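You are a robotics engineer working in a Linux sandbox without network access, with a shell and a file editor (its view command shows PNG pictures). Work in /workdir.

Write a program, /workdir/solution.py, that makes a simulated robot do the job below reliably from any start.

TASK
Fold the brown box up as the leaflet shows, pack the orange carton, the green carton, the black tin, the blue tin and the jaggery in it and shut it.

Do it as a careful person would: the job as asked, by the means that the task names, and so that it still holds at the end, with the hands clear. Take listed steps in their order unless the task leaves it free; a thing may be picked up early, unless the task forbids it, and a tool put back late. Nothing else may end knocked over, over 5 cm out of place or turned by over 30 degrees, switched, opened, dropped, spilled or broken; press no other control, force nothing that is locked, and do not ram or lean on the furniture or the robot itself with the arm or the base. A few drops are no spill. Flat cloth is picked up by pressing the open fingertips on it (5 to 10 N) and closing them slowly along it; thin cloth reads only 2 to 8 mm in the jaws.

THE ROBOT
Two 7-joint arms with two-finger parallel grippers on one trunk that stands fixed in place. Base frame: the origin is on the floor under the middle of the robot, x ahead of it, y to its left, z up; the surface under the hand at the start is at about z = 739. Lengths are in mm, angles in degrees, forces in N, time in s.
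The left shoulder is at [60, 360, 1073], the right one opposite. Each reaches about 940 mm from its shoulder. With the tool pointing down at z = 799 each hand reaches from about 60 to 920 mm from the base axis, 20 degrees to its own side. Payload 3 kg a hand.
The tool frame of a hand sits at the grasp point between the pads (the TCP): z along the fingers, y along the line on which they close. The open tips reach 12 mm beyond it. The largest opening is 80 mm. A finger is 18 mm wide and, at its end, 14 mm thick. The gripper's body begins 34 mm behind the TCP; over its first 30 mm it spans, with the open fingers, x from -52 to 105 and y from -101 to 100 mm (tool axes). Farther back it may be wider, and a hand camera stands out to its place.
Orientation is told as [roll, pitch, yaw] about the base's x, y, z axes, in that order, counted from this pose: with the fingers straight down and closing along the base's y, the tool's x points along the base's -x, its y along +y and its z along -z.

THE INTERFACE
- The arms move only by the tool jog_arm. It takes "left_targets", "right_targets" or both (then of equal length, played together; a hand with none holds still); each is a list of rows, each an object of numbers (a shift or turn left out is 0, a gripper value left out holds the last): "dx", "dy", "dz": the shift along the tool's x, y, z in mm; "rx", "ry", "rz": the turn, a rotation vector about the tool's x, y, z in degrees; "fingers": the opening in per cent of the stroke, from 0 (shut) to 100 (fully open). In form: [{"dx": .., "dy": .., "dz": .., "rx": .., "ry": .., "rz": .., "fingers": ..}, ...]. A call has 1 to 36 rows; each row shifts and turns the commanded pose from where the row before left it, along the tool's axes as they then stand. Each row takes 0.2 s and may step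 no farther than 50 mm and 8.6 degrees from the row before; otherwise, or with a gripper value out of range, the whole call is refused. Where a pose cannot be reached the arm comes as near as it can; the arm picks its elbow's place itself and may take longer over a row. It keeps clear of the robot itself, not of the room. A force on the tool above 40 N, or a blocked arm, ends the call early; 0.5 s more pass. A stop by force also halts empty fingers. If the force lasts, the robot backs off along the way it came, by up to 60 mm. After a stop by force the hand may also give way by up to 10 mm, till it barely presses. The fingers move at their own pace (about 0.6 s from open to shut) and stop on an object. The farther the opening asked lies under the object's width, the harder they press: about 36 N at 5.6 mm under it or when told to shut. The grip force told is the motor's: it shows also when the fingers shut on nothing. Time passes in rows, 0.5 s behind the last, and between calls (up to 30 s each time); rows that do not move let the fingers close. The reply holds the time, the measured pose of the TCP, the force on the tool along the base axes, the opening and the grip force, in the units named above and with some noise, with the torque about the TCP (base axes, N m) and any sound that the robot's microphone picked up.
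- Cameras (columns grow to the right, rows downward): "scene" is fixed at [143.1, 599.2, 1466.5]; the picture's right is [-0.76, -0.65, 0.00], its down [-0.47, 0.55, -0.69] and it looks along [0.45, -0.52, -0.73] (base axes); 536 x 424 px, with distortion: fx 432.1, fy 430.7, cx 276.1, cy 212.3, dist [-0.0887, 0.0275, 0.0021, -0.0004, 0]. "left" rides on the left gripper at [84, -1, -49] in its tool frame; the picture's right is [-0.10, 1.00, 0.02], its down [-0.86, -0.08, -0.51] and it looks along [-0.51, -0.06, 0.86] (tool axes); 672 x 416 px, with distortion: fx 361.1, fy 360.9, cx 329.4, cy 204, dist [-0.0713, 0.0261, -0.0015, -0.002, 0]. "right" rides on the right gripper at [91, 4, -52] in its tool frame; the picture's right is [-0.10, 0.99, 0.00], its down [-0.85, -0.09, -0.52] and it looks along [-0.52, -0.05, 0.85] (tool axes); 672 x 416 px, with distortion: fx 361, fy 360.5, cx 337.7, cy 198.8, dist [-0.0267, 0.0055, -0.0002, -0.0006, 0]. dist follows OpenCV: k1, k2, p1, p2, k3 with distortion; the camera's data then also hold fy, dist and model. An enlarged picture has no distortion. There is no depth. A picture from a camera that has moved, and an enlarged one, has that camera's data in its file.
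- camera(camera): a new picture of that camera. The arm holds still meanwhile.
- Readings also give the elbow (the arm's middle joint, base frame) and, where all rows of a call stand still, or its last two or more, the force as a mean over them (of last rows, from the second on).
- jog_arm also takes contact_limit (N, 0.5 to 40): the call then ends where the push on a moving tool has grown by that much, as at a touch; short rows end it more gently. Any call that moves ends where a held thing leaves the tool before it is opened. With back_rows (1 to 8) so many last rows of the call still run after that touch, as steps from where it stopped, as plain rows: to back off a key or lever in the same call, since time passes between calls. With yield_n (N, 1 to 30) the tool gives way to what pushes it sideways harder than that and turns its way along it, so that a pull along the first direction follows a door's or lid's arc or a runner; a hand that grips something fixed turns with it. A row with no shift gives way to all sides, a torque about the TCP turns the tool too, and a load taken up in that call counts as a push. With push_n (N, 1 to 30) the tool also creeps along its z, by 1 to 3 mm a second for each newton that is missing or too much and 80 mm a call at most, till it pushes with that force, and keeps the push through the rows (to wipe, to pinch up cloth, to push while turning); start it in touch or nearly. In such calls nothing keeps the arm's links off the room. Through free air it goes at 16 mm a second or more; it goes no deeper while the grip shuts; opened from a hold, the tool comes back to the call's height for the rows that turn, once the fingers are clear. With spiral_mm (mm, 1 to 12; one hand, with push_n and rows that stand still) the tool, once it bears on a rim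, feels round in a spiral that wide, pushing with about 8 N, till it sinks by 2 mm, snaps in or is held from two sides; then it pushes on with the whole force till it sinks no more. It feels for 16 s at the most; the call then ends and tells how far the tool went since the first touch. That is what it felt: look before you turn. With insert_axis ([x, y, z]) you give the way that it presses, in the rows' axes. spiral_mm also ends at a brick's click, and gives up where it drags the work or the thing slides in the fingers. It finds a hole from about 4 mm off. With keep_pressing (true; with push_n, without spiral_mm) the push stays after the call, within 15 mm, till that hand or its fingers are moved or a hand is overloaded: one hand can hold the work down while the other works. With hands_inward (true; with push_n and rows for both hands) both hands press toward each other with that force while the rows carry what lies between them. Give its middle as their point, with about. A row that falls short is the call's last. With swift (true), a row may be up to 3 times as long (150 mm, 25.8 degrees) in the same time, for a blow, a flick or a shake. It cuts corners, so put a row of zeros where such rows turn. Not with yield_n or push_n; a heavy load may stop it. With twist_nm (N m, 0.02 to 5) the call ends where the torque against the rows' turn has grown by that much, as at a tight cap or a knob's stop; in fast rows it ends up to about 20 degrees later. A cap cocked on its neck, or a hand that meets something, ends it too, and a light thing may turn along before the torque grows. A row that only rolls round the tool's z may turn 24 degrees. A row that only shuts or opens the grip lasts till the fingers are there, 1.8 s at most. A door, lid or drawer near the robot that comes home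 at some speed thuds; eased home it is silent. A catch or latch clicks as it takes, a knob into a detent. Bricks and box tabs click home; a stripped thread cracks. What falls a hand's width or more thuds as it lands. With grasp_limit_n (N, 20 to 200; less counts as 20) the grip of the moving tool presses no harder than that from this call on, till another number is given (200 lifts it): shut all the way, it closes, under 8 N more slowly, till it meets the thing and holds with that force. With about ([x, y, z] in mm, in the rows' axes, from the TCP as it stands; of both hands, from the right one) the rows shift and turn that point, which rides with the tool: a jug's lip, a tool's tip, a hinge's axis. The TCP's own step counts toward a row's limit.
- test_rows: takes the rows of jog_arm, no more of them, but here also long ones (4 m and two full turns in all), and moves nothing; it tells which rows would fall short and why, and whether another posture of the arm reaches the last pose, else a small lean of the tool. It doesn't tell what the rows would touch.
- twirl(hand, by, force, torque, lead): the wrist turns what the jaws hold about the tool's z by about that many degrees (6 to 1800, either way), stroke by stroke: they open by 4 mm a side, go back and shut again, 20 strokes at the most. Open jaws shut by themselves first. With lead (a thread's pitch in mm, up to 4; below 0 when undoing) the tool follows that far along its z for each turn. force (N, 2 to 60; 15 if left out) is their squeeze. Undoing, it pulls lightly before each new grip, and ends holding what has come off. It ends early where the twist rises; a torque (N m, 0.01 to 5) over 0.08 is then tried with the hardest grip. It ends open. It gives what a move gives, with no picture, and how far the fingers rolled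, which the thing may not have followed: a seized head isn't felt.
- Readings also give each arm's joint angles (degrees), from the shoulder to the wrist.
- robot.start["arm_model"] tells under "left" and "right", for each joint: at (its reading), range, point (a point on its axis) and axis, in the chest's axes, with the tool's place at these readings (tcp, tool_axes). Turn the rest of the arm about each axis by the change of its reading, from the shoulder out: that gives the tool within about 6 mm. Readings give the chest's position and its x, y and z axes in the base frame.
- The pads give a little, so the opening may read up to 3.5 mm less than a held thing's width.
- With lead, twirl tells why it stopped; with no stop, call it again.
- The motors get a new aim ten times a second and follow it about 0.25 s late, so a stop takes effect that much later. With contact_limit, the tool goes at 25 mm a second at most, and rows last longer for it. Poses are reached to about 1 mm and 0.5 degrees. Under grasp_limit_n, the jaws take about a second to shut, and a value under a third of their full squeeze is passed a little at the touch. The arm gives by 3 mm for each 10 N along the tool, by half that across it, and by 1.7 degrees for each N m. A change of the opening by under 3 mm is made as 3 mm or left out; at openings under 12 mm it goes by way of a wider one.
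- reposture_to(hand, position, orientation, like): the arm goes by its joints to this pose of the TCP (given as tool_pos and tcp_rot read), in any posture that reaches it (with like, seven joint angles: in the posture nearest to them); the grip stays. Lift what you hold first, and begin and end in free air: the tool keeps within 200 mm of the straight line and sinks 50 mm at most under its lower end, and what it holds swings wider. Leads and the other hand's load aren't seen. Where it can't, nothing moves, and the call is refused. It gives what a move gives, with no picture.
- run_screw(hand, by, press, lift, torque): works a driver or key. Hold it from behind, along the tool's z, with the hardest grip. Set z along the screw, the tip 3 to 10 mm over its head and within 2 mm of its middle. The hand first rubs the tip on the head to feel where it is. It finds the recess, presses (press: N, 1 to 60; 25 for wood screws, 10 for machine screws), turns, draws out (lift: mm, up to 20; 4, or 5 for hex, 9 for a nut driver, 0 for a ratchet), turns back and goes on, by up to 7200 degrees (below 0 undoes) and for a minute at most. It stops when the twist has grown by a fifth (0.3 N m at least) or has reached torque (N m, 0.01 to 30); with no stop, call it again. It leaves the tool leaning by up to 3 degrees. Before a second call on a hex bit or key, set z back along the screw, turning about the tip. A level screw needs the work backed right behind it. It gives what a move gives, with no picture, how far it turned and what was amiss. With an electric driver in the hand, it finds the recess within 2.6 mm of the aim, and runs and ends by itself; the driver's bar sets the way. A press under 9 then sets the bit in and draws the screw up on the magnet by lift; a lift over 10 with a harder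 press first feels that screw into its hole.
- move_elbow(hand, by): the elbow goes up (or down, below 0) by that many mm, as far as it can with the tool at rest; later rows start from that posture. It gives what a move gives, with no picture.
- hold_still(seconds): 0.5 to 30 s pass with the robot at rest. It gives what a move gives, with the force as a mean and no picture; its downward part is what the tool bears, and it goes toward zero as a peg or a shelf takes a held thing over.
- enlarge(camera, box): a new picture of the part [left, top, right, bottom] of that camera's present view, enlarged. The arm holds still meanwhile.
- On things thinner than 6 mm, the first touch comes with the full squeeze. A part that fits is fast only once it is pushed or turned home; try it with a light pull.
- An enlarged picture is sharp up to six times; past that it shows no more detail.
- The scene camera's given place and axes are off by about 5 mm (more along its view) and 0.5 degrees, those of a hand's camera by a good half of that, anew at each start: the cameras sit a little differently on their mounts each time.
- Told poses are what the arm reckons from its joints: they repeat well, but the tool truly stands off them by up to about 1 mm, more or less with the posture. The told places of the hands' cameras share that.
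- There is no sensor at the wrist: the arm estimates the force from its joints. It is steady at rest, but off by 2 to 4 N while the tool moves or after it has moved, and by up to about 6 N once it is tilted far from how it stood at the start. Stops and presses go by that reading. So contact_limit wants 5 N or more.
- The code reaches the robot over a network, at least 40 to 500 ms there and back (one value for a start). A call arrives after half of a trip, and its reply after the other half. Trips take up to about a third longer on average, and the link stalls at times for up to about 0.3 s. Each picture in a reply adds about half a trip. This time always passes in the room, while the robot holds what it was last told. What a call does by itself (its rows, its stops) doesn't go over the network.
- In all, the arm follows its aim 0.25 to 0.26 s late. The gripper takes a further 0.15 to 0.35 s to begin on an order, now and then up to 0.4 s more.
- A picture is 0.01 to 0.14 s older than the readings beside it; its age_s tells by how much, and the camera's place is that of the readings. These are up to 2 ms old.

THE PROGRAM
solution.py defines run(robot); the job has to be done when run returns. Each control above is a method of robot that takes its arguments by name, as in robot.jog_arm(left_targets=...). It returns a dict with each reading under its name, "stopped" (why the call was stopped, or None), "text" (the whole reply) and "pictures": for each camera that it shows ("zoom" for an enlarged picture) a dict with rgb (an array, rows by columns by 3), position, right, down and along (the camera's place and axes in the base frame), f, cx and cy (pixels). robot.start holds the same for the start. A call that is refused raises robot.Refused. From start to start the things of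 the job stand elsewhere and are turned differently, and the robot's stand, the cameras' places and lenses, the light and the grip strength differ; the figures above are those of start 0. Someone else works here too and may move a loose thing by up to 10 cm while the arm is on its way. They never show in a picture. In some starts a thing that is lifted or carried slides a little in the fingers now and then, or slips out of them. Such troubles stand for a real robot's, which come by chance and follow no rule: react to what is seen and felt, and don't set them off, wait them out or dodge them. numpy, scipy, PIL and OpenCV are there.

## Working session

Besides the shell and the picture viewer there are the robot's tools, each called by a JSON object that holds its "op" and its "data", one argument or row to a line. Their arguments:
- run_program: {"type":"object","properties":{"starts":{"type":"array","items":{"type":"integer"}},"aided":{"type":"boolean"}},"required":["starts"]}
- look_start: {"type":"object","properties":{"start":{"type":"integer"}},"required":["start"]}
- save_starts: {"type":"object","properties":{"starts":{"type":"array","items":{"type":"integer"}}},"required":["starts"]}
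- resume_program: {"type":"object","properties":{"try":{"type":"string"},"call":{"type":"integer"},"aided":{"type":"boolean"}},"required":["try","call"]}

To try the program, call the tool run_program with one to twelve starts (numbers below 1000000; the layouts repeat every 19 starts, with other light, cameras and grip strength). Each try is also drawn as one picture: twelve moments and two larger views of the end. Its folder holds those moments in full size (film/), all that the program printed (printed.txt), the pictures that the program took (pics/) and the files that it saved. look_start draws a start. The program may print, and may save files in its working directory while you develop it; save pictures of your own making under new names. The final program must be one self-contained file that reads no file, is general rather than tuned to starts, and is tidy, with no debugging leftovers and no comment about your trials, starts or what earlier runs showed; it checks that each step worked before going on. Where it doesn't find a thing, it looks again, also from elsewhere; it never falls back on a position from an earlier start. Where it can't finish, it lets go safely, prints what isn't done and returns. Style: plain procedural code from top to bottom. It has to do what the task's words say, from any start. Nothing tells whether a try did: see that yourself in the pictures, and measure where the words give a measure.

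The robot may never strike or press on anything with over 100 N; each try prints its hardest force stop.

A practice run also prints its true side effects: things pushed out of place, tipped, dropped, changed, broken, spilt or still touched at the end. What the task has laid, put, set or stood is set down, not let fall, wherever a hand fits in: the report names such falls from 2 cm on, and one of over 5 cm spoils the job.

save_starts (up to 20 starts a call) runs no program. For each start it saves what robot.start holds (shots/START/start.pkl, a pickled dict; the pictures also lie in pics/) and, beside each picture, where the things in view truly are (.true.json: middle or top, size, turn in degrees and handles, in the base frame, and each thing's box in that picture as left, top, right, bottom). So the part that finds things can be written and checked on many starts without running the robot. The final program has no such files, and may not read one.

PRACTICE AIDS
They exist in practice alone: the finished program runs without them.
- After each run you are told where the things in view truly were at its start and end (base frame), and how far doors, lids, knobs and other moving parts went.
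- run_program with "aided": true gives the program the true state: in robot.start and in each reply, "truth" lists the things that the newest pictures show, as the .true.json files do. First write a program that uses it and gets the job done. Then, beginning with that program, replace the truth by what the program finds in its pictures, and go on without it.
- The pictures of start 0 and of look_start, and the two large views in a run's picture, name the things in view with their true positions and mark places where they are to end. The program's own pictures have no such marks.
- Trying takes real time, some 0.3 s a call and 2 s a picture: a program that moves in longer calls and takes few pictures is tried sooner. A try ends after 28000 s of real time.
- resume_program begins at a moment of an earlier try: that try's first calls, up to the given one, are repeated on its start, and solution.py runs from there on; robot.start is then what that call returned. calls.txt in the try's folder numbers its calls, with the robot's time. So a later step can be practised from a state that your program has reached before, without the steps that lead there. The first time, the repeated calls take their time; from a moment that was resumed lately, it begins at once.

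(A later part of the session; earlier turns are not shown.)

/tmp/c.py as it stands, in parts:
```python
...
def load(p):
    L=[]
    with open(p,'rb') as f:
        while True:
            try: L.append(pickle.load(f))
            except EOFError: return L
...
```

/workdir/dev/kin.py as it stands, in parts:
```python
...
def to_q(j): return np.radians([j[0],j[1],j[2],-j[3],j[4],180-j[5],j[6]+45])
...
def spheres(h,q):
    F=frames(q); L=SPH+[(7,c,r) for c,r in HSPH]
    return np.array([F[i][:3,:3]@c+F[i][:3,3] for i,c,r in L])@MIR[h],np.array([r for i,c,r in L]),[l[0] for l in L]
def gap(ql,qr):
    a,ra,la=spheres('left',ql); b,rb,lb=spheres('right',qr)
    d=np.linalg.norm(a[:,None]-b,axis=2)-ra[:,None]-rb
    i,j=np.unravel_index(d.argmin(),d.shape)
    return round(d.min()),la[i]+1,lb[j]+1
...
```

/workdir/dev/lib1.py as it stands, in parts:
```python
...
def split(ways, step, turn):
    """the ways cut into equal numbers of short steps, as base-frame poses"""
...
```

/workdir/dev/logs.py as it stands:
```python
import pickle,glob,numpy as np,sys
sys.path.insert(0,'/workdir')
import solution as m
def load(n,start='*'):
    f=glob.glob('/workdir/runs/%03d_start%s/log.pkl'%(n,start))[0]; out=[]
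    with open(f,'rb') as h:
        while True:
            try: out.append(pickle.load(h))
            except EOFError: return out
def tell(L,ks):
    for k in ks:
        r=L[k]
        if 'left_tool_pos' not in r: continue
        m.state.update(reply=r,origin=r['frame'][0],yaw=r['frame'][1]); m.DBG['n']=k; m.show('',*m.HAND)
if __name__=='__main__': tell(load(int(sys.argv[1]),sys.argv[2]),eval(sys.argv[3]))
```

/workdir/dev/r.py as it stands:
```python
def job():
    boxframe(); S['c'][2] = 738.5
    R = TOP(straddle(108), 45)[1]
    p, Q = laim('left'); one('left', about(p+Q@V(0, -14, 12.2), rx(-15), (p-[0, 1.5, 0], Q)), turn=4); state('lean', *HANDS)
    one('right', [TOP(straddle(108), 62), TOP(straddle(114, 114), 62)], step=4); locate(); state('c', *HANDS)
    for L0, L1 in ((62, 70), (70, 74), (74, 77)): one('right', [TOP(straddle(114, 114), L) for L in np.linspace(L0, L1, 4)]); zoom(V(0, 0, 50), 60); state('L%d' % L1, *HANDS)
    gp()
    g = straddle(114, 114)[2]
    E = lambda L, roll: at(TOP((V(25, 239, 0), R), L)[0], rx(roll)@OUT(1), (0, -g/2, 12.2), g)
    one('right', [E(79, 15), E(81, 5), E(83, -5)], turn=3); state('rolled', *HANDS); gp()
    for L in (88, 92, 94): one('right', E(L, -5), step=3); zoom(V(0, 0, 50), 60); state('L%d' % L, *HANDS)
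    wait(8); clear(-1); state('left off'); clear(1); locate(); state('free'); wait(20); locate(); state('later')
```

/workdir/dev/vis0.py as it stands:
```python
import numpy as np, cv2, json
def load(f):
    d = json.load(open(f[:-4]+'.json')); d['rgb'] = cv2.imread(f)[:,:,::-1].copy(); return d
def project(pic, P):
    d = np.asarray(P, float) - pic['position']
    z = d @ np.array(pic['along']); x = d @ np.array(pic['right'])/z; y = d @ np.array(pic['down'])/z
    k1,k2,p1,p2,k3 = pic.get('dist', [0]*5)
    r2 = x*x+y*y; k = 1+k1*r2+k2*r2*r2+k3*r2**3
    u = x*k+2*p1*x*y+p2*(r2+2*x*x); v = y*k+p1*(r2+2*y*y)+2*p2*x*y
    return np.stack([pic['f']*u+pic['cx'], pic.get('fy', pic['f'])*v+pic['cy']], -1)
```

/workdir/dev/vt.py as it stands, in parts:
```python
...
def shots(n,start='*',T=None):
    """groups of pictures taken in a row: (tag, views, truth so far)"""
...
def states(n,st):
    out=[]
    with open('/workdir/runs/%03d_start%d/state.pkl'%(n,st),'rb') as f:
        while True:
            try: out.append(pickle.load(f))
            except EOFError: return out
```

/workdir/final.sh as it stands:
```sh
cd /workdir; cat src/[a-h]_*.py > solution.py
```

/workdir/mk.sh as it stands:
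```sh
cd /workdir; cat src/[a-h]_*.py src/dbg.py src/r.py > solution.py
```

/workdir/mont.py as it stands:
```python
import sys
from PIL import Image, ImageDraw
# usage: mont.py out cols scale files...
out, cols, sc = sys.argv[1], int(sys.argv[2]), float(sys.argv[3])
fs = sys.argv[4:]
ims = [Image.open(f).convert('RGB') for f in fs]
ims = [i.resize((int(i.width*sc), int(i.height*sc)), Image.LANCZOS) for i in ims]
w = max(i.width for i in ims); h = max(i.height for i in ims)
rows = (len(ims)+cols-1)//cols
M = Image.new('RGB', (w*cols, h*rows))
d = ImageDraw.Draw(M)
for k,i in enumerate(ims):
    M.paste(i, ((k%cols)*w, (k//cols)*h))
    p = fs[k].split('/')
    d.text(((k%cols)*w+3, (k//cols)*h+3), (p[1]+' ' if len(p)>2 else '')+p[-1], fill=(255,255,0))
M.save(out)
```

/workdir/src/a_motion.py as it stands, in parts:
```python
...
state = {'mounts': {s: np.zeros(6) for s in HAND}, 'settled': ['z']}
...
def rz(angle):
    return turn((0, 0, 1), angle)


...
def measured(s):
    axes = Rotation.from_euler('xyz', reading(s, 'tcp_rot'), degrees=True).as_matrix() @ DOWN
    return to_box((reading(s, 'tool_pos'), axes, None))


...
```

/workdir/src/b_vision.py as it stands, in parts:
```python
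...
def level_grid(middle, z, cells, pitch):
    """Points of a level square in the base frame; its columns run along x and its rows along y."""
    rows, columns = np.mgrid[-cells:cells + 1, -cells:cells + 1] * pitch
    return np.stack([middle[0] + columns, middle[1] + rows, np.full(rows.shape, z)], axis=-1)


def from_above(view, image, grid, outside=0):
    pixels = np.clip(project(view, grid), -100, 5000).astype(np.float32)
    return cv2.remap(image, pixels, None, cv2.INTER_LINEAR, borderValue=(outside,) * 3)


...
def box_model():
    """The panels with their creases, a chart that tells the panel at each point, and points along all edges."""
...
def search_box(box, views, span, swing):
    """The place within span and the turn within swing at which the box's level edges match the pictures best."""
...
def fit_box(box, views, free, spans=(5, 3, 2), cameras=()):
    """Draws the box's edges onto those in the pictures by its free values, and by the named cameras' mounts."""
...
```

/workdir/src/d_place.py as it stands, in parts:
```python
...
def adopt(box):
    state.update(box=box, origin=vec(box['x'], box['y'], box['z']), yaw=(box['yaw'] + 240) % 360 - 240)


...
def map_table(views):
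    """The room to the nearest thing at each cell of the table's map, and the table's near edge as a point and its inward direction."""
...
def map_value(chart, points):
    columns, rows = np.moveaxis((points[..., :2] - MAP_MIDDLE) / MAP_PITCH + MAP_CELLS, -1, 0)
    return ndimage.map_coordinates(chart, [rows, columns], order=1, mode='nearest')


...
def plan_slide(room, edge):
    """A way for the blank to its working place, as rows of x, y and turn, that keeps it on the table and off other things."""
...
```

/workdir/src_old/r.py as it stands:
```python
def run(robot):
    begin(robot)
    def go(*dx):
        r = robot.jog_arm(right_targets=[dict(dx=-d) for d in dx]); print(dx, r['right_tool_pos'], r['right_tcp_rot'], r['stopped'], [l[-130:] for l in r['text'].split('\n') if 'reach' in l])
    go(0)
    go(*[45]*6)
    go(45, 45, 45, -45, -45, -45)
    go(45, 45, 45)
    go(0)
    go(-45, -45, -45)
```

```bash
cd /workdir && : > src/r.py && sh final.sh && python dev/lint.py; sh mk.sh; python -c "import solution"
```

```text
unused ['run']
undefined? s top
1489 lines, longest 146 blank runs 0
```

{"op": "run_program", "data": {
  "starts": [127,146,165,159,131]
}}

```text
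start 127: the program ran to its end; ended at 1265 s after 552 calls; force stops 0; side effects: none; picture: runs/113_start127/film.png
truly, at the start (base frame, mm): brown box middle [605.0, 253.0, 733.0], turned 56.0 degrees; orange carton middle [835.0, -233.0, 750.0], turned 84.0 degrees; brown box inside top [604.0, 254.0, 735.0], turned 56.0 degrees; green carton middle [713.0, -264.0, 750.0], turned 114.0 degrees; black tin middle [813.0, -123.0, 750.0], turned 73.0 degrees; blue tin middle [703.0, -188.0, 750.0], turned 149.0 degrees; jaggery middle [738.0, -74.0, 750.0], turned 44.0 degrees; brown box left side middle [540.0, 156.0, 733.0], turned to 0.0 degrees (shut 90.0, open 0.0); brown box front wall middle [692.0, 194.0, 733.0], turned to -0.0 degrees (shut 90.0, open 0.0); brown box left front ear middle [627.0, 97.0, 733.0], turned to -0.0 degrees (shut 90.0, open 0.0); brown box wall top middle [715.0, 179.0, 733.0], turned to -0.0 degrees (shut 90.0, open 0.0); brown box back wall middle [519.0, 311.0, 733.0], turned to -0.0 degrees (shut 90.0, open 0.0); brown box left back ear middle [454.0, 214.0, 733.0], turned to 0.0 degrees (shut 90.0, open 0.0); brown box inner wall middle [739.0, 163.0, 733.0], turned to 0.0 degrees (shut 90.0, open 0.0); brown box right side middle [670.0, 349.0, 733.0], turned to -0.0 degrees (shut 90.0, open 0.0); brown box right front ear middle [758.0, 291.0, 733.0], turned to -0.0 degrees (shut 90.0, open 0.0)
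truly, at the end (base frame, mm): brown box left lid wing middle [691.0, 286.0, 763.0], turned to 92.3 degrees (shut 90.0, open 0.0); brown box right lid wing middle [686.0, 114.0, 763.0], turned to 94.6 degrees (shut 90.0, open 0.0); brown box right side middle [682.0, 109.0, 758.0], turned to 90.6 degrees (shut 90.0, open 0.0); brown box left side middle [687.0, 291.0, 758.0], turned to 90.7 degrees (shut 90.0, open 0.0); brown box lid middle [692.0, 200.0, 782.0], turned to 93.4 degrees (shut 90.0, open 0.0); brown box back wall middle [765.0, 198.0, 758.0], turned to 87.6 degrees (shut 90.0, open 0.0); brown box wall top middle [609.0, 202.0, 784.0], turned to 80.9 degrees (shut 90.0, open 0.0); brown box lid flap middle [617.0, 202.0, 760.0], turned to 86.4 degrees (shut 90.0, open 0.0); brown box inner wall middle [612.0, 202.0, 760.0], turned to 98.2 degrees (shut 90.0, open 0.0); brown box front wall middle [605.0, 202.0, 758.0], turned to 89.5 degrees (shut 90.0, open 0.0); remedy board middle [754.0, -169.0, 736.0], turned -163.0 degrees; remedy leaflet middle [1084.0, 350.0, 864.0], turned -77.0 degrees
truly, parts that move: brown box left side turns from 90 (shut) to 0 (open) degrees: 0 at the start, 0 to 153.6 on the way, 90.7 at the end; brown box front wall turns from 90 (shut) to 0 (open) degrees: -0 at the start, -0.6 to 90.8 on the way, 89.5 at the end; brown box left front ear turns from 90 (shut) to 0 (open) degrees: -0 at the start, -54.8 to 155 on the way, 89.6 at the end; brown box wall top turns from 90 (shut) to 0 (open) degrees: -0 at the start, -0 to 98.2 on the way, 80.9 at the end; brown box back wall turns from 90 (shut) to 0 (open) degrees: -0 at the start, -1.8 to 90.6 on the way, 87.6 at the end; brown box left back ear turns from 90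 (shut) to 0 (open) degrees: 0 at the start, -54.8 to 159.9 on the way, 90 at the end; brown box inner wall turns from 90 (shut) to 0 (open) degrees: 0 at the start, 0 to 108.8 on the way, 98.2 at the end; brown box right side turns from 90 (shut) to 0 (open) degrees: -0 at the start, -0 to 153.3 on the way, 90.6 at the end
  412 !! right hand out of reac .. row 4: the arm is stretched; short by 5.0 mm and 0.0 degrees)
  413 !! right hand out of reac .. row 2: the arm is stretched; short by 5.0 mm and 0.0 degrees)
  414 !! right hand out of reac .. row 2: the arm is stretched; short by 6.0 mm and 0.0 degrees)
The box is folded, packed and shut.

start 146: the program ran to its end; ended at 802 s after 374 calls; force stops 4, the hardest at 66 N; side effects: none; picture: runs/113_start146/film.png
truly, at the start (base frame, mm): brown box middle [605.0, 253.0, 733.0], turned 56.0 degrees; orange carton middle [835.0, -233.0, 750.0], turned 84.0 degrees; brown box inside top [604.0, 254.0, 735.0], turned 56.0 degrees; green carton middle [713.0, -264.0, 750.0], turned 114.0 degrees; black tin middle [813.0, -123.0, 750.0], turned 73.0 degrees; blue tin middle [703.0, -188.0, 750.0], turned 149.0 degrees; jaggery middle [738.0, -74.0, 750.0], turned 44.0 degrees; brown box back wall middle [519.0, 311.0, 733.0], turned to -0.0 degrees (shut 90.0, open 0.0); brown box left side middle [540.0, 156.0, 733.0], turned to 0.0 degrees (shut 90.0, open 0.0); brown box left back ear middle [454.0, 214.0, 733.0], turned to 0.0 degrees (shut 90.0, open 0.0); brown box front wall middle [692.0, 194.0, 733.0], turned to -0.0 degrees (shut 90.0, open 0.0); brown box right side middle [670.0, 349.0, 733.0], turned to -0.0 degrees (shut 90.0, open 0.0); brown box left front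 ear middle [627.0, 97.0, 733.0], turned to -0.0 degrees (shut 90.0, open 0.0); brown box wall top middle [715.0, 179.0, 733.0], turned to -0.0 degrees (shut 90.0, open 0.0); brown box right back ear middle [584.0, 407.0, 733.0], turned to 0.0 degrees (shut 90.0, open 0.0); brown box lid middle [437.0, 366.0, 733.0], turned to -0.0 degrees (shut 90.0, open 0.0)
truly, at the end (base frame, mm): brown box middle [592.0, 271.0, 733.0], turned -87.0 degrees; brown box inside top [594.0, 271.0, 735.0], turned -87.0 degrees; black tin middle [813.0, -123.0, 750.0], turned 73.0 degrees; jaggery middle [738.0, -74.0, 750.0], turned 44.0 degrees; brown box left back ear middle [687.0, 382.0, 758.0], turned to -28.9 degrees (shut 90.0, open 0.0); brown box right back ear middle [701.0, 179.0, 758.0], turned to -5.6 degrees (shut 90.0, open 0.0); brown box left side middle [587.0, 363.0, 758.0], turned to 88.3 degrees (shut 90.0, open 0.0); brown box right side middle [597.0, 176.0, 758.0], turned to 81.0 degrees (shut 90.0, open 0.0); brown box right lid wing middle [804.0, 176.0, 734.0], turned to 1.2 degrees (shut 90.0, open 0.0); brown box left lid wing middle [793.0, 388.0, 733.0], turned to 0.2 degrees (shut 90.0, open 0.0); brown box right front ear middle [518.0, 200.0, 763.0], turned to 85.8 degrees (shut 90.0, open 0.0); brown box left front ear middle [513.0, 330.0, 759.0], turned to 89.6 degrees (shut 90.0, open 0.0); brown box back wall middle [696.0, 277.0, 733.0], turned to -0.0 degrees (shut 90.0, open 0.0); brown box inner wall middle [505.0, 266.0, 789.0], turned to 72.1 degrees (shut 90.0, open 0.0); remedy board middle [754.0, -169.0, 736.0], turned -163.0 degrees; brown box lid middle [795.0, 282.0, 733.0], turned to 0.0 degrees (shut 90.0, open 0.0)
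truly, parts that move: brown box back wall turns from 90 (shut) to 0 (open) degrees: -0 at the start, -2.3 to 13.6 on the way, -0 at the end; brown box left side turns from 90 (shut) to 0 (open) degrees: 0 at the start, 0 to 153.8 on the way, 88.3 at the end; brown box left back ear turns from 90 (shut) to 0 (open) degrees: 0 at the start, -55.5 to 0.1 on the way, -28.9 at the end; brown box front wall turns from 90 (shut) to 0 (open) degrees: -0 at the start, -0 to 91.5 on the way, 52.4 at the end; brown box right side turns from 90 (shut) to 0 (open) degrees: -0 at the start, -0 to 140.3 on the way, 81 at the end; brown box left front ear turns from 90 (shut) to 0 (open) degrees: -0 at the start, -55.5 to 153.9 on the way, 89.6 at the end; brown box wall top turns from 90 (shut) to 0 (open) degrees: -0 at the start, -0.1 to 60 on the way, 33.7 at the end; brown box right back ear turns from 90 (shut) to 0 (open) degrees: 0 at the start, -11.5 to 0.1 on the way, -5.6 at the end
  99 STOP in row 31 (left hand): the force on the tool passed its limit at 66
  retry fold_side stopped in row 31 (left hand): the force on the tool passed its limit at 66 N (the reading
100 trouble: l(-41.3,0.3,17.4)F(-2,1,0)g74.8 r(71.8,1.5,36.4)F(1,-3,4)g60.0
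  121 amiss {'right side': 79}
  127 STOP in row 31 (left hand): the force on the tool passed its limit at 56
  retry fold_side stopped in row 31 (left hand): the force on the tool passed its limit at 56 N (the reading
128 trouble: l(-39.9,1.1,17.3)F(-1,-0,-1)g74.8 r(73.0,1.7,36.3)F(1,0,5)g59.8
  230 STOP in row 35 (right hand): the force on the tool passed its limit at 4
  retry fold_front stopped in row 35 (right hand): the force on the tool passed its limit at 43 N (the readin
231 trouble: l(-41.1,102.0,17.4)F(-1,-0,1)g75.5 r(48.1,-60.2,64.2)F(1,-3,4)g44.7
  252 amiss {'front wall': 43}
  298 amiss {'front wall': 47}
  304 STOP in row 36 (right hand): the force on the tool passed its limit at 4
  retry fold_front stopped in row 36 (right hand): the force on the tool passed its limit at 42 N (the readin
305 trouble: l(-42.3,101.5,17.3)F(-3,-1,1)g75.5 r(51.4,-56.0,62.4)F(2,-2,3)g41.2
  326 amiss {'front wall': 47}
  372 amiss {'front wall': 48}
Not done: folding, packing, shutting (the front wall will not stay in place).

start 165: the program ran to its end; ended at 1218 s after 639 calls; force stops 2, the hardest at 40 N; side effects: none; picture: runs/113_start165/film.png
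truly, at the start (base frame, mm): brown box middle [606.0, 252.0, 733.0], turned 56.0 degrees; orange carton middle [835.0, -233.0, 750.0], turned 84.0 degrees; brown box inside top [604.0, 253.0, 735.0], turned 56.0 degrees; green carton middle [713.0, -264.0, 750.0], turned 114.0 degrees; black tin middle [813.0, -124.0, 750.0], turned 73.0 degrees; blue tin middle [703.0, -188.0, 750.0], turned 149.0 degrees; jaggery middle [738.0, -74.0, 750.0], turned 44.0 degrees; remedy board middle [753.0, -170.0, 736.0], turned -163.0 degrees; brown box left side middle [540.0, 156.0, 733.0], turned to 0.0 degrees (shut 90.0, open 0.0); brown box left front ear middle [628.0, 97.0, 733.0], turned to -0.0 degrees (shut 90.0, open 0.0); brown box front wall middle [692.0, 194.0, 733.0], turned to -0.0 degrees (shut 90.0, open 0.0); brown box wall top middle [716.0, 178.0, 733.0], turned to -0.0 degrees (shut 90.0, open 0.0); brown box left back ear middle [454.0, 214.0, 733.0], turned to 0.0 degrees (shut 90.0, open 0.0); yellow towel middle [665.0, -522.0, 752.0], its own corners [[705.0, -626.0, 733.0], [745.0, -563.0, 746.0], [590.0, -407.0, 733.0], [706.0, -591.0, 775.0]], 18% lying open; brown box inner wall middle [739.0, 163.0, 733.0], turned to 0.0 degrees (shut 90.0, open 0.0); brown box back wall middle [519.0, 311.0, 733.0], turned to -0.0 degrees (shut 90.0, open 0.0)
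truly, at the end (base frame, mm): brown box middle [565.0, 103.0, 733.0], turned -76.0 degrees; black tin middle [513.0, 146.0, 745.0], turned 73.0 degrees; jaggery middle [562.0, 107.0, 746.0], turned -42.0 degrees; brown box right lid wing middle [590.0, 21.0, 764.0], turned to 94.0 degrees (shut 90.0, open 0.0); brown box left lid wing middle [548.0, 188.0, 764.0], turned to 92.3 degrees (shut 90.0, open 0.0); brown box right side middle [588.0, 15.0, 758.0], turned to 90.8 degrees (shut 90.0, open 0.0); brown box left side middle [543.0, 192.0, 758.0], turned to 90.6 degrees (shut 90.0, open 0.0); brown box right back ear middle [654.0, 61.0, 758.0], turned to 89.5 degrees (shut 90.0, open 0.0); brown box left back ear middle [623.0, 183.0, 758.0], turned to 89.5 degrees (shut 90.0, open 0.0); brown box lid middle [572.0, 105.0, 783.0], turned to 92.7 degrees (shut 90.0, open 0.0); brown box back wall middle [643.0, 123.0, 758.0], turned to 87.5 degrees (shut 90.0, open 0.0); brown box wall top middle [491.0, 84.0, 784.0], turned to 80.8 degrees (shut 90.0, open 0.0); brown box lid flap middle [500.0, 87.0, 762.0], turned to 87.0 degrees (shut 90.0, open 0.0); brown box inner wall middle [495.0, 85.0, 760.0], turned to 98.3 degrees (shut 90.0, open 0.0); brown box front wall middle [488.0, 84.0, 758.0], turned to 89.5 degrees (shut 90.0, open 0.0); remedy board middle [753.0, -170.0, 736.0], turned -163.0 degrees
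truly, parts that move: brown box left side turns from 90 (shut) to 0 (open) degrees: 0 at the start, 0 to 153.8 on the way, 90.6 at the end; brown box left front ear turns from 90 (shut) to 0 (open) degrees: -0 at the start, -55.6 to 154 on the way, 89.6 at the end; brown box front wall turns from 90 (shut) to 0 (open) degrees: -0 at the start, -0.1 to 90.6 on the way, 89.5 at the end; brown box wall top turns from 90 (shut) to 0 (open) degrees: -0 at the start, -0 to 98.2 on the way, 80.8 at the end; brown box left back ear turns from 90 (shut) to 0 (open) degrees: 0 at the start, -55.5 to 158.8 on the way, 89.5 at the end; brown box inner wall turns from 90 (shut) to 0 (open) degrees: 0 at the start, 0 to 109.4 on the way, 98.3 at the end; brown box back wall turns from 90 (shut) to 0 (open) degrees: -0 at the start, -2.1 to 90.6 on the way, 87.5 at the end; brown box lid turns from 90 (shut) to 0 (open) degrees: -0 at the start, -0 to 92.7 on the way, 92.7 at the end
  108 STOP in row 29 (right hand): the force on the tool passed its limit at 4
  retry fold_side stopped in row 29 (right hand): the force on the tool passed its limit at 40 N (the readin
109 trouble: l(-76.6,0.8,39.3)F(-2,1,3)g60.0 r(39.4,21.4,17.7)F(-1,-2,0)g75.0
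  130 amiss {'left side': 72}
  136 STOP in row 30 (right hand): the force on the tool passed its limit at 4
  retry fold_side stopped in row 30 (right hand): the force on the tool passed its limit at 40 N (the readin
137 trouble: l(-75.9,0.4,38.3)F(-3,0,5)g59.7 r(39.5,21.3,17.6)F(-1,-0,2)g75.0
  158 amiss {'left side': 77}
The box is folded, packed and shut.

start 159: the program ran to its end; ended at 1143 s after 566 calls; force stops 0; side effects: none; picture: runs/113_start159/film.png
truly, at the start (base frame, mm): brown box middle [591.0, 204.0, 743.0], turned -131.0 degrees; orange carton middle [540.0, -14.0, 759.0], turned 35.0 degrees; brown box inside top [592.0, 203.0, 745.0], turned -131.0 degrees; green carton middle [502.0, -117.0, 759.0], turned -95.0 degrees; black tin middle [608.0, -76.0, 759.0], turned -3.0 degrees; blue tin middle [563.0, -151.0, 759.0], turned -91.0 degrees; jaggery middle [640.0, -197.0, 759.0], turned -54.0 degrees; remedy board middle [583.0, -128.0, 745.0], turned 50.0 degrees; brown box right side middle [514.0, 117.0, 743.0], turned to 0.0 degrees (shut 90.0, open 0.0); brown box right front ear middle [435.0, 186.0, 743.0], turned to -0.0 degrees (shut 90.0, open 0.0); brown box front wall middle [512.0, 273.0, 743.0], turned to -0.0 degrees (shut 90.0, open 0.0); red tray middle [662.0, -502.0, 752.0], turned -110.0 degrees; brown box wall top middle [491.0, 292.0, 743.0], turned to -0.0 degrees (shut 90.0, open 0.0); brown box inner wall middle [470.0, 310.0, 743.0], turned to -0.0 degrees (shut 90.0, open 0.0); brown box right back ear middle [592.0, 48.0, 743.0], turned to 0.0 degrees (shut 90.0, open 0.0); brown box back wall middle [669.0, 136.0, 743.0], turned to -0.0 degrees (shut 90.0, open 0.0)
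truly, at the end (base frame, mm): brown box left lid wing middle [550.0, 271.0, 773.0], turned to 94.8 degrees (shut 90.0, open 0.0); brown box right lid wing middle [555.0, 100.0, 773.0], turned to 95.7 degrees (shut 90.0, open 0.0); brown box left side middle [545.0, 276.0, 768.0], turned to 90.5 degrees (shut 90.0, open 0.0); brown box right side middle [551.0, 94.0, 768.0], turned to 90.6 degrees (shut 90.0, open 0.0); brown box lid middle [555.0, 185.0, 792.0], turned to 93.0 degrees (shut 90.0, open 0.0); brown box back wall middle [629.0, 188.0, 768.0], turned to 87.5 degrees (shut 90.0, open 0.0); brown box wall top middle [472.0, 183.0, 794.0], turned to 80.8 degrees (shut 90.0, open 0.0); brown box lid flap middle [481.0, 183.0, 771.0], turned to 86.7 degrees (shut 90.0, open 0.0); brown box inner wall middle [476.0, 183.0, 770.0], turned to 98.3 degrees (shut 90.0, open 0.0); brown box front wall middle [469.0, 183.0, 768.0], turned to 89.5 degrees (shut 90.0, open 0.0); remedy board middle [581.0, -118.0, 745.0], turned 49.0 degrees
truly, parts that move: brown box right side turns from 90 (shut) to 0 (open) degrees: 0 at the start, 0 to 153 on the way, 90.6 at the end; brown box right front ear turns from 90 (shut) to 0 (open) degrees: -0 at the start, -52.9 to 155 on the way, 89.6 at the end; brown box front wall turns from 90 (shut) to 0 (open) degrees: -0 at the start, -0 to 90.6 on the way, 89.5 at the end; brown box wall top turns from 90 (shut) to 0 (open) degrees: -0 at the start, -0.1 to 98.3 on the way, 80.8 at the end; brown box inner wall turns from 90 (shut) to 0 (open) degrees: -0 at the start, -0 to 103.2 on the way, 98.3 at the end; brown box right back ear turns from 90 (shut) to 0 (open) degrees: 0 at the start, -52.9 to 160.1 on the way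, 89.5 at the end; brown box back wall turns from 90 (shut) to 0 (open) degrees: -0 at the start, -1.9 to 90.6 on the way, 87.5 at the end; brown box left front ear turns from 90 (shut) to 0 (open) degrees: -0 at the start, -62 to 154.5 on the way, 89.6 at the end
  123 !! left hand out of reach .. row 4: joint 5, 6 at its end (1 is at the shoulder); short by 39.0 mm and 3.0 degrees)
The box is folded, packed and shut.

start 131: the program ran to its end; ended at 1018 s after 515 calls; force stops 0; side effects: none; picture: runs/113_start131/film.png
truly, at the start (base frame, mm): brown box middle [589.0, 204.0, 746.0], turned -102.0 degrees; orange carton middle [617.0, -193.0, 762.0], turned -96.0 degrees; brown box inside top [591.0, 204.0, 747.0], turned -102.0 degrees; green carton middle [539.0, -198.0, 762.0], turned -75.0 degrees; black tin middle [533.0, -90.0, 763.0], turned -23.0 degrees; blue tin middle [625.0, -89.0, 763.0], turned 32.0 degrees; jaggery middle [556.0, -31.0, 763.0], turned 14.0 degrees; brown box left front ear middle [511.0, 340.0, 746.0], turned to -0.0 degrees (shut 90.0, open 0.0); brown box left side middle [614.0, 319.0, 746.0], turned to 0.0 degrees (shut 90.0, open 0.0); brown box front wall middle [487.0, 226.0, 746.0], turned to -0.0 degrees (shut 90.0, open 0.0); brown box wall top middle [460.0, 232.0, 746.0], turned to -0.0 degrees (shut 90.0, open 0.0); brown box inner wall middle [432.0, 238.0, 746.0], turned to -0.0 degrees (shut 90.0, open 0.0); remedy board middle [567.0, -115.0, 748.0], turned -173.0 degrees; brown box left back ear middle [715.0, 297.0, 746.0], turned to 0.0 degrees (shut 90.0, open 0.0); brown box back wall middle [691.0, 183.0, 746.0], turned to -0.0 degrees (shut 90.0, open 0.0); brown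 box right front ear middle [462.0, 112.0, 746.0], turned to -0.0 degrees (shut 90.0, open 0.0)
truly, at the end (base frame, mm): brown box left lid wing middle [568.0, 284.0, 776.0], turned to 92.6 degrees (shut 90.0, open 0.0); brown box right lid wing middle [572.0, 114.0, 776.0], turned to 97.1 degrees (shut 90.0, open 0.0); brown box left side middle [564.0, 289.0, 771.0], turned to 90.8 degrees (shut 90.0, open 0.0); brown box right side middle [568.0, 107.0, 771.0], turned to 90.6 degrees (shut 90.0, open 0.0); brown box lid middle [573.0, 198.0, 795.0], turned to 92.8 degrees (shut 90.0, open 0.0); brown box back wall middle [646.0, 200.0, 771.0], turned to 87.5 degrees (shut 90.0, open 0.0); brown box wall top middle [490.0, 196.0, 796.0], turned to 81.0 degrees (shut 90.0, open 0.0); brown box lid flap middle [499.0, 197.0, 774.0], turned to 86.9 degrees (shut 90.0, open 0.0); brown box inner wall middle [494.0, 196.0, 772.0], turned to 98.1 degrees (shut 90.0, open 0.0); brown box front wall middle [487.0, 196.0, 771.0], turned to 89.5 degrees (shut 90.0, open 0.0); remedy board middle [567.0, -115.0, 748.0], turned -173.0 degrees
truly, parts that move: brown box left front ear turns from 90 (shut) to 0 (open) degrees: -0 at the start, -57.4 to 153.8 on the way, 89.6 at the end; brown box left side turns from 90 (shut) to 0 (open) degrees: 0 at the start, 0 to 154.3 on the way, 90.8 at the end; brown box front wall turns from 90 (shut) to 0 (open) degrees: -0 at the start, -0.1 to 90.6 on the way, 89.5 at the end; brown box wall top turns from 90 (shut) to 0 (open) degrees: -0 at the start, -0.2 to 98.4 on the way, 81 at the end; brown box inner wall turns from 90 (shut) to 0 (open) degrees: -0 at the start, -0 to 108.8 on the way, 98.1 at the end; brown box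 left back ear turns from 90 (shut) to 0 (open) degrees: 0 at the start, -57.4 to 158.6 on the way, 89.5 at the end; brown box back wall turns from 90 (shut) to 0 (open) degrees: -0 at the start, -1.9 to 90.6 on the way, 87.5 at the end; brown box right front ear turns from 90 (shut) to 0 (open) degrees: -0 at the start, -54.4 to 152.6 on the way, 89.6 at the end
  123 !! left hand out of reach .. row 3: joint 5, 6 at its end (1 is at the shoulder); short by 13.0 mm and 1.0 degrees)
  124 !! left hand out of reach .. row 1: joint 5, 6 at its end (1 is at the shoulder); short by 20.0 mm and 2.0 degrees)
The box is folded, packed and shut.
```

```bash
cd /workdir && cat dev/plan.py | head -20; cat > dev/plan4.py <<'E'
"""plan4.py dir ... : table map and plan from the first pictures of any try"""
import sys,warnings; sys.path.insert(0,'/workdir/dev'); warnings.simplefilter('ignore')
from vt import *
import os
def first(d):
    c='/tmp/first_%s.pkl'%d
    fs=sorted(glob.glob('/workdir/runs/%s/pics/*.png'%d),key=lambda f:int(f.split('/')[-1].split('_')[0]))
    fs=[f for f in fs if '/000_' not in f][:6]
    m.state['mounts']={s:np.zeros(6) for s in m.HAND}
    L=load(int(d[:3]),d.split('start')[1]); S=shots(int(d[:3]),d.split('start')[1])[:3]; V=sum([s[1] for s in S],[])
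    st=states(int(d[:3]),int(d.split('start')[1]))[0][1]; m.state['mounts']=st['mounts']
    if not os.path.exists(c):
        b=dict(x=520,y=150,z=st['box']['z'],yaw=0); m.adopt(b)
        b=m.fit_box(m.search_box(b,V[:4],280,180),V,m.PLACE,(14,9,5,3,2)); pickle.dump(b,open(c,'wb'))
    m.adopt(pickle.load(open(c,'rb'))); return V,st
def one(d):
    V,st=first(d); b=m.state['box']
    room,edge=m.map_table(V); way=m.plan_slide(room,edge)
    g=m.level_grid(m.MAP_MIDDLE,b['z'],250,2)
    im=np.nan_to_num(np.nanmedian([m.from_above(v,v['rgb'],g,np.nan) for v in V],axis=0))[:,:,::-1].astype(np.uint8).copy()
    im[np.abs(m.map_value(room,g))<5]=(0,0,255); im[np.abs((g-edge[0])@edge[1])<2]=(255,255,0)
    O=m.box_model()[4]; x,y,a=way[-1]
    for u,w in ((O@m.rz(a).T+(x,y,0))[:,:2]-m.MAP_MIDDLE)/2+250: cv2.circle(im,(int(u),int(w)),1,(0,255,0),-1)
    print(d,way[-1],edge[0],edge[1].round(3),st['edge'][0]); return im[::-1]
if __name__=='__main__':
    ims=[one(d) for d in sys.argv[1:]]; ims+=[ims[0]*0]*(-len(ims)%3)
    cv2.imwrite('/tmp/m.png',np.vstack([np.hstack(ims[k:k+3]) for k in range(0,len(ims),3)]))
E
python dev/plan4.py 113_start127 113_start146 113_start165; for d in 127 146 165; do grep -o "^[0-9]* t[0-9]* box [-0-9,]*" runs/113_start$d/notes.txt | head -9| awk '{printf "%s:%s  ",$1,$4}'; echo; done
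```

```text
import sys; sys.path.insert(0,'/workdir/dev')
from vt import *
def data(st):
    m.state['mounts']={s:np.zeros(6) for s in m.HAND}; S=shots(66 if st<48 else 67,st); G={}
    for t,V,T in S: G.setdefault(t,[]).extend(V)
    m.state['mounts']=pickle.load(open('/tmp/mounts%d.pkl'%st,'rb'))
    return S,G,true_box(S[2][2])
def tile(ims,cols):
    ims=ims+[np.zeros_like(ims[0])]*(-len(ims)%cols)
    return np.vstack([np.hstack(ims[i:i+cols]) for i in range(0,len(ims),cols)])
if __name__=='__main__':
    out=[]
    for st in range(38,57):
        S,G,b=data(st)
        g=m.level_grid((560,130),b['z'],125,4)
        P=np.array([m.from_above(v,v['rgb'],g,np.nan) for v in G['ahead']+G['high']+G['low']])
        im=np.nan_to_num(np.nanmedian(P,axis=0))[::-1,:,::-1].astype(np.uint8).copy()
        cv2.putText(im,str(st),(2,14),0,.5,(0,255,255)); out.append(im)
    cv2.imwrite('pics/a.png',tile(out,7))
113_start127 [558.3 210.9 -88.4] [546.5 251.9   0. ] [1.  0.2 0. ] [546.5 251.9   0. ]
113_start146 [553.9 211.4 -89. ] [518.8 252.1   0. ] [1.  0.3 0. ] [518.8 252.1   0. ]
113_start165 [531.5 173.7 -77.9] [428.5 252.6   0. ] [1.  0.2 0. ] [428.5 252.6   0. ]
24:623,273,8  33:621,250,-19  43:561,211,-88  54:562,210,-88  74:562,210,-88  93:563,211,-88  112:564,212,-88  131:565,212,-88  153:567,212,-88  
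24:600,257,16  33:603,259,-9  43:561,212,-88  54:561,212,-88  74:561,210,-88  93:562,210,-88  115:563,239,-88  118:563,239,-88  121:563,239,-88  
24:560,204,-17  33:533,172,-78  44:533,172,-78  64:534,171,-78  83:534,172,-78  102:535,174,-78  124:547,138,-76  127:547,138,-76  130:547,138,-76  
```

View /tmp/m.png

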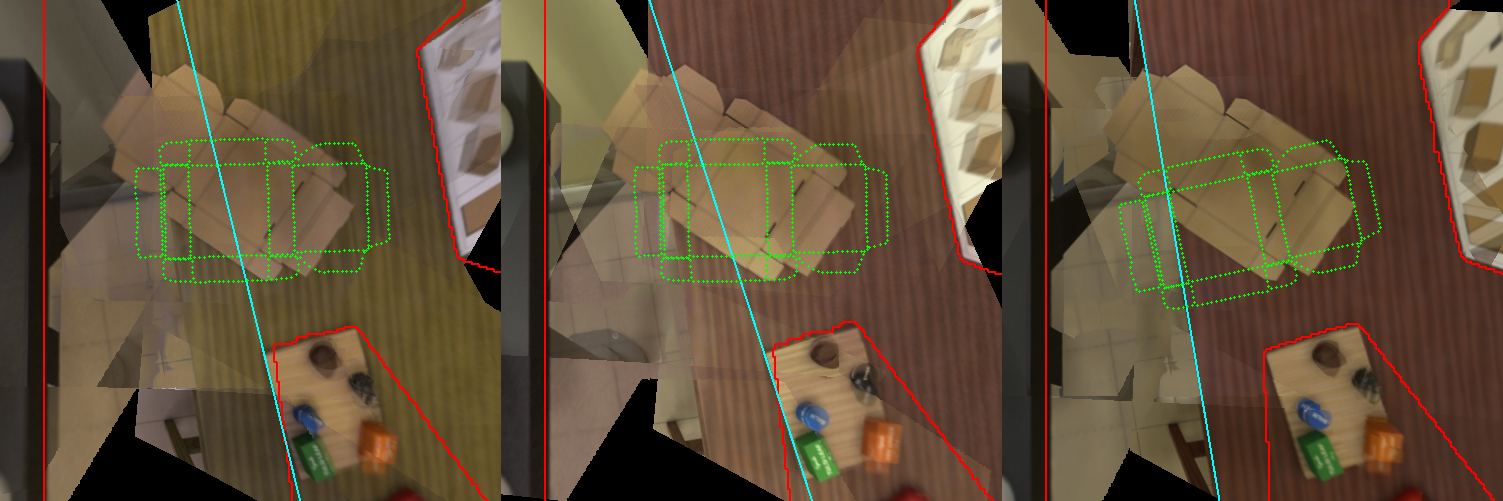

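```bash
cd /workdir && python dev/logs.py 113 165 "list(range(83,92))+list(range(102,113))+list(range(132,138))+list(range(160,166))"; python dev/logs.py 113 146 "list(range(94,101))+list(range(124,129))"; python - <<'E'
import sys; sys.path.insert(0,'/workdir/dev')
from logs import *
from kin import *
for st,ks in ((165,(107,108,136)),(146,(98,99,127))):
    L=load(113,st)
    for k in ks: r=L[k]; print(st,k,r['clock'],r['left_joint angles'],r['right_joint angles'],gap(to_q(r['left_joint angles']),to_q(r['right_joint angles'])),r['stopped'])
E
```

```text
83 : l(-39.7,-0.5,109.5)F(-1,0,-1)g75.0 r(140.8,48.5,279.9)F(-2,-1,0)g80.1
84 : l(-39.1,-0.4,25.9)F(-1,1,-1)g75.0 r(140.8,48.5,279.9)F(-2,-1,0)g80.1
85 : l(-39.6,0.3,17.1)F(-2,-4,15)g75.0 r(140.8,48.3,280.0)F(-2,-0,0)g80.1
86 : l(-39.6,0.4,17.1)F(-2,-4,16)g75.0 r(161.7,-0.3,109.8)F(-2,-1,0)g60.0
87 : l(-39.6,0.4,17.1)F(-2,-4,15)g75.0 r(161.4,-0.1,15.2)F(-1,-2,1)g60.0
88 : l(-40.4,1.0,16.9)F(-6,-2,14)g75.0 r(71.7,1.3,33.4)F(8,-5,16)g60.0
89 : l(-40.4,1.0,16.9)F(-5,-2,14)g75.0 r(69.8,1.3,30.2)F(2,-2,9)g60.0
90 : l(-40.3,1.1,16.9)F(-6,-3,15)g75.0 r(146.4,0.1,54.9)F(-0,0,1)g60.0
91 : l(-40.3,1.1,16.9)F(-4,-2,13)g75.0 r(146.0,0.3,130.2)F(-0,1,-1)g60.0
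102 : l(-138.0,48.5,280.2)F(-1,-0,-1)g80.1 r(39.3,20.4,110.3)F(-1,-1,2)g75.0
103 : l(-138.3,48.7,280.1)F(-1,1,-2)g80.1 r(39.4,19.6,26.2)F(-1,-1,-0)g75.0
104 : l(-138.2,48.4,280.3)F(-1,1,-2)g80.1 r(38.8,20.6,17.4)F(1,-6,12)g75.0
105 : l(-161.8,-0.2,109.8)F(-2,2,1)g60.0 r(38.7,20.8,17.3)F(1,-6,12)g75.0
106 : l(-162.1,0.1,15.6)F(-1,-1,-1)g60.0 r(38.7,20.8,17.4)F(1,-6,12)g75.0
107 : l(-76.6,0.8,39.3)F(-2,1,3)g60.0 r(39.4,21.4,17.7)F(-1,-2,0)g75.0
109 : l(-77.1,0.7,39.8)F(-2,0,3)g60.0 r(39.2,21.5,17.7)F(-2,-2,1)g79.8
110 : l(-77.2,0.6,39.8)F(-1,0,3)g60.0 r(68.4,20.9,124.4)F(-2,-2,-0)g79.8
111 : l(-76.8,0.4,37.7)F(-1,1,-1)g80.1 r(68.3,21.0,124.1)F(-2,-2,-0)g79.8
112 : l(-107.8,0.2,145.0)F(-3,0,0)g80.1 r(68.4,21.1,124.1)F(-2,-2,0)g79.8
132 : l(-254.6,103.9,310.5)F(-2,-1,0)g80.1 r(39.3,20.8,17.3)F(2,-5,14)g75.0
133 : l(-161.3,-0.1,109.6)F(-1,1,-1)g60.0 r(39.2,21.1,17.3)F(-0,-2,12)g75.0
134 : l(-161.6,-0.0,14.8)F(-2,-1,1)g60.0 r(39.2,21.1,17.3)F(0,-2,13)g75.0
135 : l(-75.9,0.4,38.3)F(-3,0,5)g59.7 r(39.5,21.3,17.6)F(-1,-0,2)g75.0
137 : l(-75.7,0.4,38.1)F(-3,-0,5)g60.0 r(39.5,21.3,17.6)F(-1,-0,2)g79.8
160 : l(-248.8,101.5,310.6)F(-2,1,-2)g80.1 r(39.3,20.5,17.4)F(-0,-3,12)g75.0
161 : l(-161.9,-0.7,109.8)F(-3,-0,-2)g60.0 r(39.1,20.7,17.4)F(-1,-2,12)g75.0
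162 : l(-161.9,-0.1,15.4)F(-1,1,-0)g60.0 r(39.1,20.8,17.4)F(-0,-2,11)g75.0
163 : l(-72.4,0.2,31.9)F(-13,-4,20)g59.7 r(39.8,20.7,17.3)F(-0,-0,10)g75.0
164 : l(-70.0,0.3,28.5)F(-6,0,8)g59.7 r(39.8,20.7,17.3)F(-0,-1,11)g75.0
165 : l(-146.9,-0.1,54.1)F(-1,1,-1)g60.0 r(39.7,20.7,17.3)F(-2,-1,11)g75.0
94 : l(-38.7,-0.1,26.3)F(-1,1,-0)g74.8 r(140.6,47.6,280.4)F(1,-1,0)g80.0
95 : l(-39.3,-0.2,17.0)F(-3,-3,16)g74.8 r(140.7,47.3,280.5)F(1,-1,0)g80.0
96 : l(-39.3,-0.2,17.0)F(-2,-3,16)g74.8 r(161.9,-0.6,110.4)F(1,-0,0)g60.0
97 : l(-39.1,-0.1,17.0)F(-3,-3,16)g74.8 r(161.8,-0.6,15.7)F(-1,-1,1)g60.0
98 : l(-41.3,0.3,17.4)F(-2,1,0)g74.8 r(71.8,1.5,36.4)F(1,-3,4)g60.0
100 : l(-40.4,1.5,17.1)F(-3,1,3)g79.8 r(71.5,1.6,36.4)F(3,-3,5)g60.0
124 : l(-39.6,0.3,16.8)F(-1,-3,16)g74.7 r(161.8,-0.2,109.8)F(0,-1,-2)g60.0
125 : l(-39.6,0.4,16.8)F(-1,-3,16)g74.7 r(161.2,0.0,15.8)F(1,-1,1)g60.0
126 : l(-39.9,1.1,17.3)F(-1,-0,-1)g74.8 r(73.0,1.7,36.3)F(1,0,5)g59.8
128 : l(-39.7,1.0,17.2)F(-1,-0,-1)g79.8 r(73.1,1.7,36.4)F(1,-1,6)g59.8
165 107 237.3 [-44.9, 39.2, 43.4, 140.0, -49.6, 13.0, -38.0] [10.4, 62.5, 37.8, 89.2, -34.4, 34.4, -44.6] (32, 8, 8) stopped in row 29 (right hand): the force on the tool passed its limit at 40 N (the readings are from after the stop); the commanded pose is now the measured oneTraceback (most recent call last):
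  File "<stdin>", line 6, in <module>
KeyError: 'clock'
```

```bash
cd /workdir && ls runs/113_start165/pics/*zoom.png runs/113_start146/pics/*zoom.png; python mont.py /tmp/m.png 3 0.7 runs/113_start165/pics/*zoom.png runs/113_start146/pics/*zoom.png
```

```text
runs/113_start146/pics/126_zoom.png
runs/113_start146/pics/158_zoom.png
runs/113_start146/pics/272_zoom.png
runs/113_start146/pics/351_zoom.png
runs/113_start165/pics/136_zoom.png
runs/113_start165/pics/167_zoom.png
```

View /tmp/m.png

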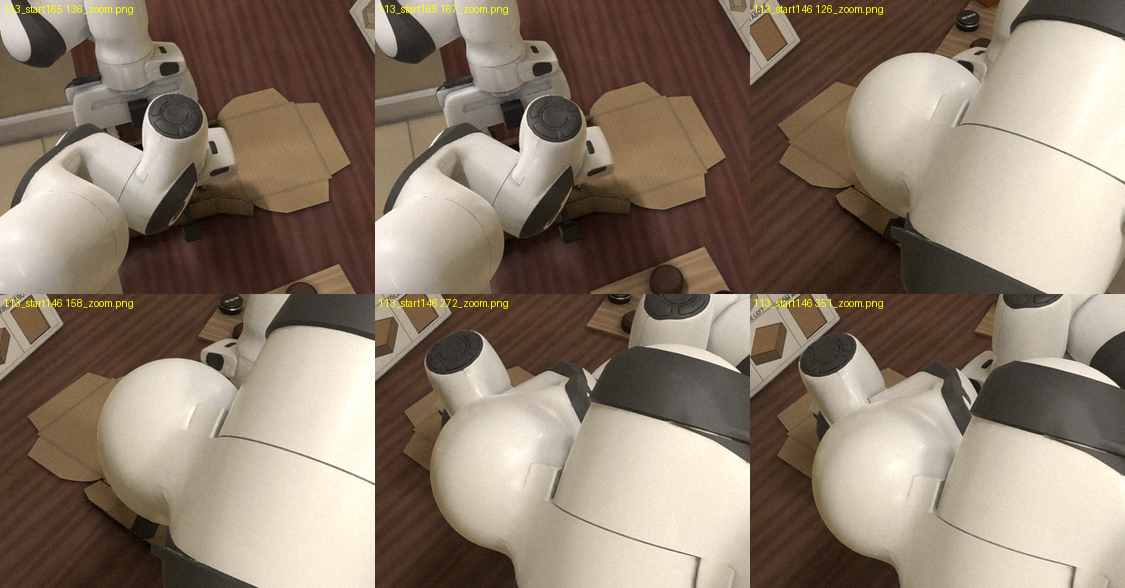

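```bash
cd /workdir && python - <<'E'
import sys; sys.path.insert(0,'/workdir/dev')
from logs import *
from kin import *
import glob
def gaps(r):
    a,ra,la=spheres('left',to_q(r['left_joint angles'])); b,rb,lb=spheres('right',to_q(r['right_joint angles']))
    d=np.linalg.norm(a[:,None]-b,axis=2)-ra[:,None]-rb; d[np.ix_(np.array(la)==7,np.array(lb)==7)]=999
    i,j=np.unravel_index(d.argmin(),d.shape); return round(d.min()),la[i]+1,lb[j]+1
for d in sorted(glob.glob('runs/11[03]_*')+glob.glob('runs/09[3-9]_*')+glob.glob('runs/10[1-9]_*')):
    try: L=load(int(d[5:8]),d.split('start')[1])
    except Exception: continue
    for k,r in enumerate(L):
        s=r.get('stopped') or ''
        if 'passed its limit' in s:
            p=[q for q in L[:k] if 'left_tool_pos' in q][-1]
            m.state.update(reply=r,origin=r['frame'][0],yaw=r['frame'][1])
            print(d[5:],k,s[11:31],s[70:78],'before Fz',p['left_ft_force'][2],p['right_ft_force'][2],'at',m.measured(-1)[0].round(),m.measured(1)[0].round(),gaps(r))
E
grep -c . runs/113_start146/notes.txt; grep "STOP\|heard" runs/113_start146/notes.txt runs/113_start165/notes.txt | cut -c1-150 | head -12
```

```text
093_start82 39 row 4 (left hand): t t 40 N ( before Fz 0.1 11.1 at [-114.   15.   15.] [113.  16.  17.] (83, 5, 6)
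27
runs/113_start146/notes.txt:  13 STOP in row 7 (left hand): the force on the tool changed by as much as w
runs/113_start165/notes.txt:  13 STOP in row 9 (left hand): the force on the tool changed by as much as w
runs/113_start165/notes.txt:  253 heard: click, click
runs/113_start165/notes.txt:  346 STOP in row 29 (left hand): the held thing left the tool; the commanded 
runs/113_start165/notes.txt:[w 0.85 0.51 0.28] 405 blu (320,82) m0.68;[w 0.87 0.58 0.32] 409 blu (321,79) m0.82;  417 STOP in row 6 (right hand): the 
runs/113_start165/notes.txt:[w 0.85 0.59 0.31] 434 ora (394,198) m0.80;[w 0.83 0.59 0.32] 438 ora (396,196) m0.82;  442 STOP in row 3 (right hand): th
runs/113_start165/notes.txt:  469 STOP in row 5 (right hand): the held thing left the tool; the commanded 
runs/113_start165/notes.txt:[w 0.83 0.50 0.34] 519 gre (398,71) m0.78;[w 0.86 0.59 0.32] 523 gre (398,72) m0.83;  531 STOP in row 6 (right hand): the Traceback (most recent call last):
  File "<stdin>", line 15, in <module>
IndexError: list index out of range
```

```bash
cd /workdir && cat > dev/stops.py <<'E'
import sys; sys.path.insert(0,'/workdir/dev')
from logs import *
from kin import *
import glob,re
def gaps(r):
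    a,ra,la=spheres('left',to_q(r['left_joint angles'])); b,rb,lb=spheres('right',to_q(r['right_joint angles']))
    d=np.linalg.norm(a[:,None]-b,axis=2)-ra[:,None]-rb; d[np.ix_(np.array(la)==7,np.array(lb)==7)]=999
    i,j=np.unravel_index(d.argmin(),d.shape); return round(d.min()),la[i]+1,lb[j]+1
n=0
for d in sorted(glob.glob('/workdir/runs/*_start*')):
    d=d.split('/')[-1]
    if int(d[:3])<int(sys.argv[1]): continue
    try: L=load(int(d[:3]),d.split('start')[1])
    except Exception: continue
    n+=len(L)>300
    for k,r in enumerate(L):
        s=r.get('stopped') or ''
        if k and 'passed its limit' in s:
            p=[q for q in L[:k] if 'left_tool_pos' in q][-1]
            m.state.update(reply=r,origin=r['frame'][0],yaw=r['frame'][1])
            print(d,k,*re.findall(r'row (\d+) \((\w+).* at (\d+ N)',s+' row 0 (x at 0 N')[0],'Fz before',p['left_ft_force'][2],p['right_ft_force'][2],'at',m.measured(-1)[0].round(),m.measured(1)[0].round(),gaps(r))
print(n,'whole logs')
E
python dev/stops.py 80
```

```text
082_start13 28 36 left 0 N Fz before 12.1 1.0 at [-79. -73.  16.] [  25. -467.  300.] (239, 5, 8)
086_start69 193 5 left 0 N Fz before 0.0 0.5 at [-40.  90.  18.] [140.  51. 280.] (166, 6, 8)
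086_start71 18 10 left 0 N Fz before 18.5 1.0 at [ 42. -79.  17.] [ 464. -211.  300.] (281, 5, 8)
086_start81 483 8 left 0 N Fz before -0.3 -2.3 at [-151.  245.   53.] [-30. -93.  38.] (95, 2, 6)
086_start81 510 8 left 0 N Fz before -0.7 -1.2 at [-152.  245.   53.] [-30. -93.  39.] (93, 2, 6)
086_start81 537 8 left 0 N Fz before 0.5 -1.5 at [-154.  238.   54.] [-30. -93.  39.] (92, 2, 6)
091_start63 2 7 right 0 N Fz before -0.7 0.3 at [-140.   51.  280.] [ 91. -45.  17.] (152, 8, 6)
091_start63 73 7 right 0 N Fz before -0.3 1.2 at [-221.  189.  310.] [ 92. -45.  18.] (295, 8, 6)
093_start82 39 4 left 0 N Fz before 0.1 11.1 at [-114.   15.   15.] [113.  16.  17.] (83, 5, 6)
110_start107 40 32 right 0 N Fz before 1.3 12.4 at [-71.  15. 128.] [114.  16.  16.] (80, 8, 7)
110_start120 18 30 left 0 N Fz before 12.9 0.3 at [-110. -108.   16.] [  68. -445.  300.] (235, 5, 8)
110_start121 18 27 left 0 N Fz before 12.7 -1.9 at [  98. -104.   16.] [434. 196. 300.] (272, 5, 8)
110_start123 27 23 left 0 N Fz before 14.7 0.2 at [ -58. -120.   16.] [ 199. -457.  300.] (265, 5, 8)
113_start146 98 31 left 0 N Fz before 15.7 1.0 at [-41.   0.  17.] [72.  1. 36.] (60, 7, 8)
113_start146 126 31 left 0 N Fz before 16.1 0.7 at [-40.   1.  17.] [73.  2. 36.] (59, 7, 8)
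113_start146 229 35 right 0 N Fz before 13.2 -0.2 at [-41. 102.  17.] [ 48. -60.  64.] (34, 5, 6)
113_start146 303 36 right 0 N Fz before 9.7 -0.3 at [-42. 101.  17.] [ 51. -56.  62.] (34, 5, 6)
113_start165 107 29 right 0 N Fz before -0.8 11.7 at [-77.   1.  39.] [39. 21. 18.] (63, 8, 7)
113_start165 135 30 right 0 N Fz before 0.6 13.1 at [-76.   0.  38.] [39. 21. 18.] (62, 8, 7)
43 whole logs
```

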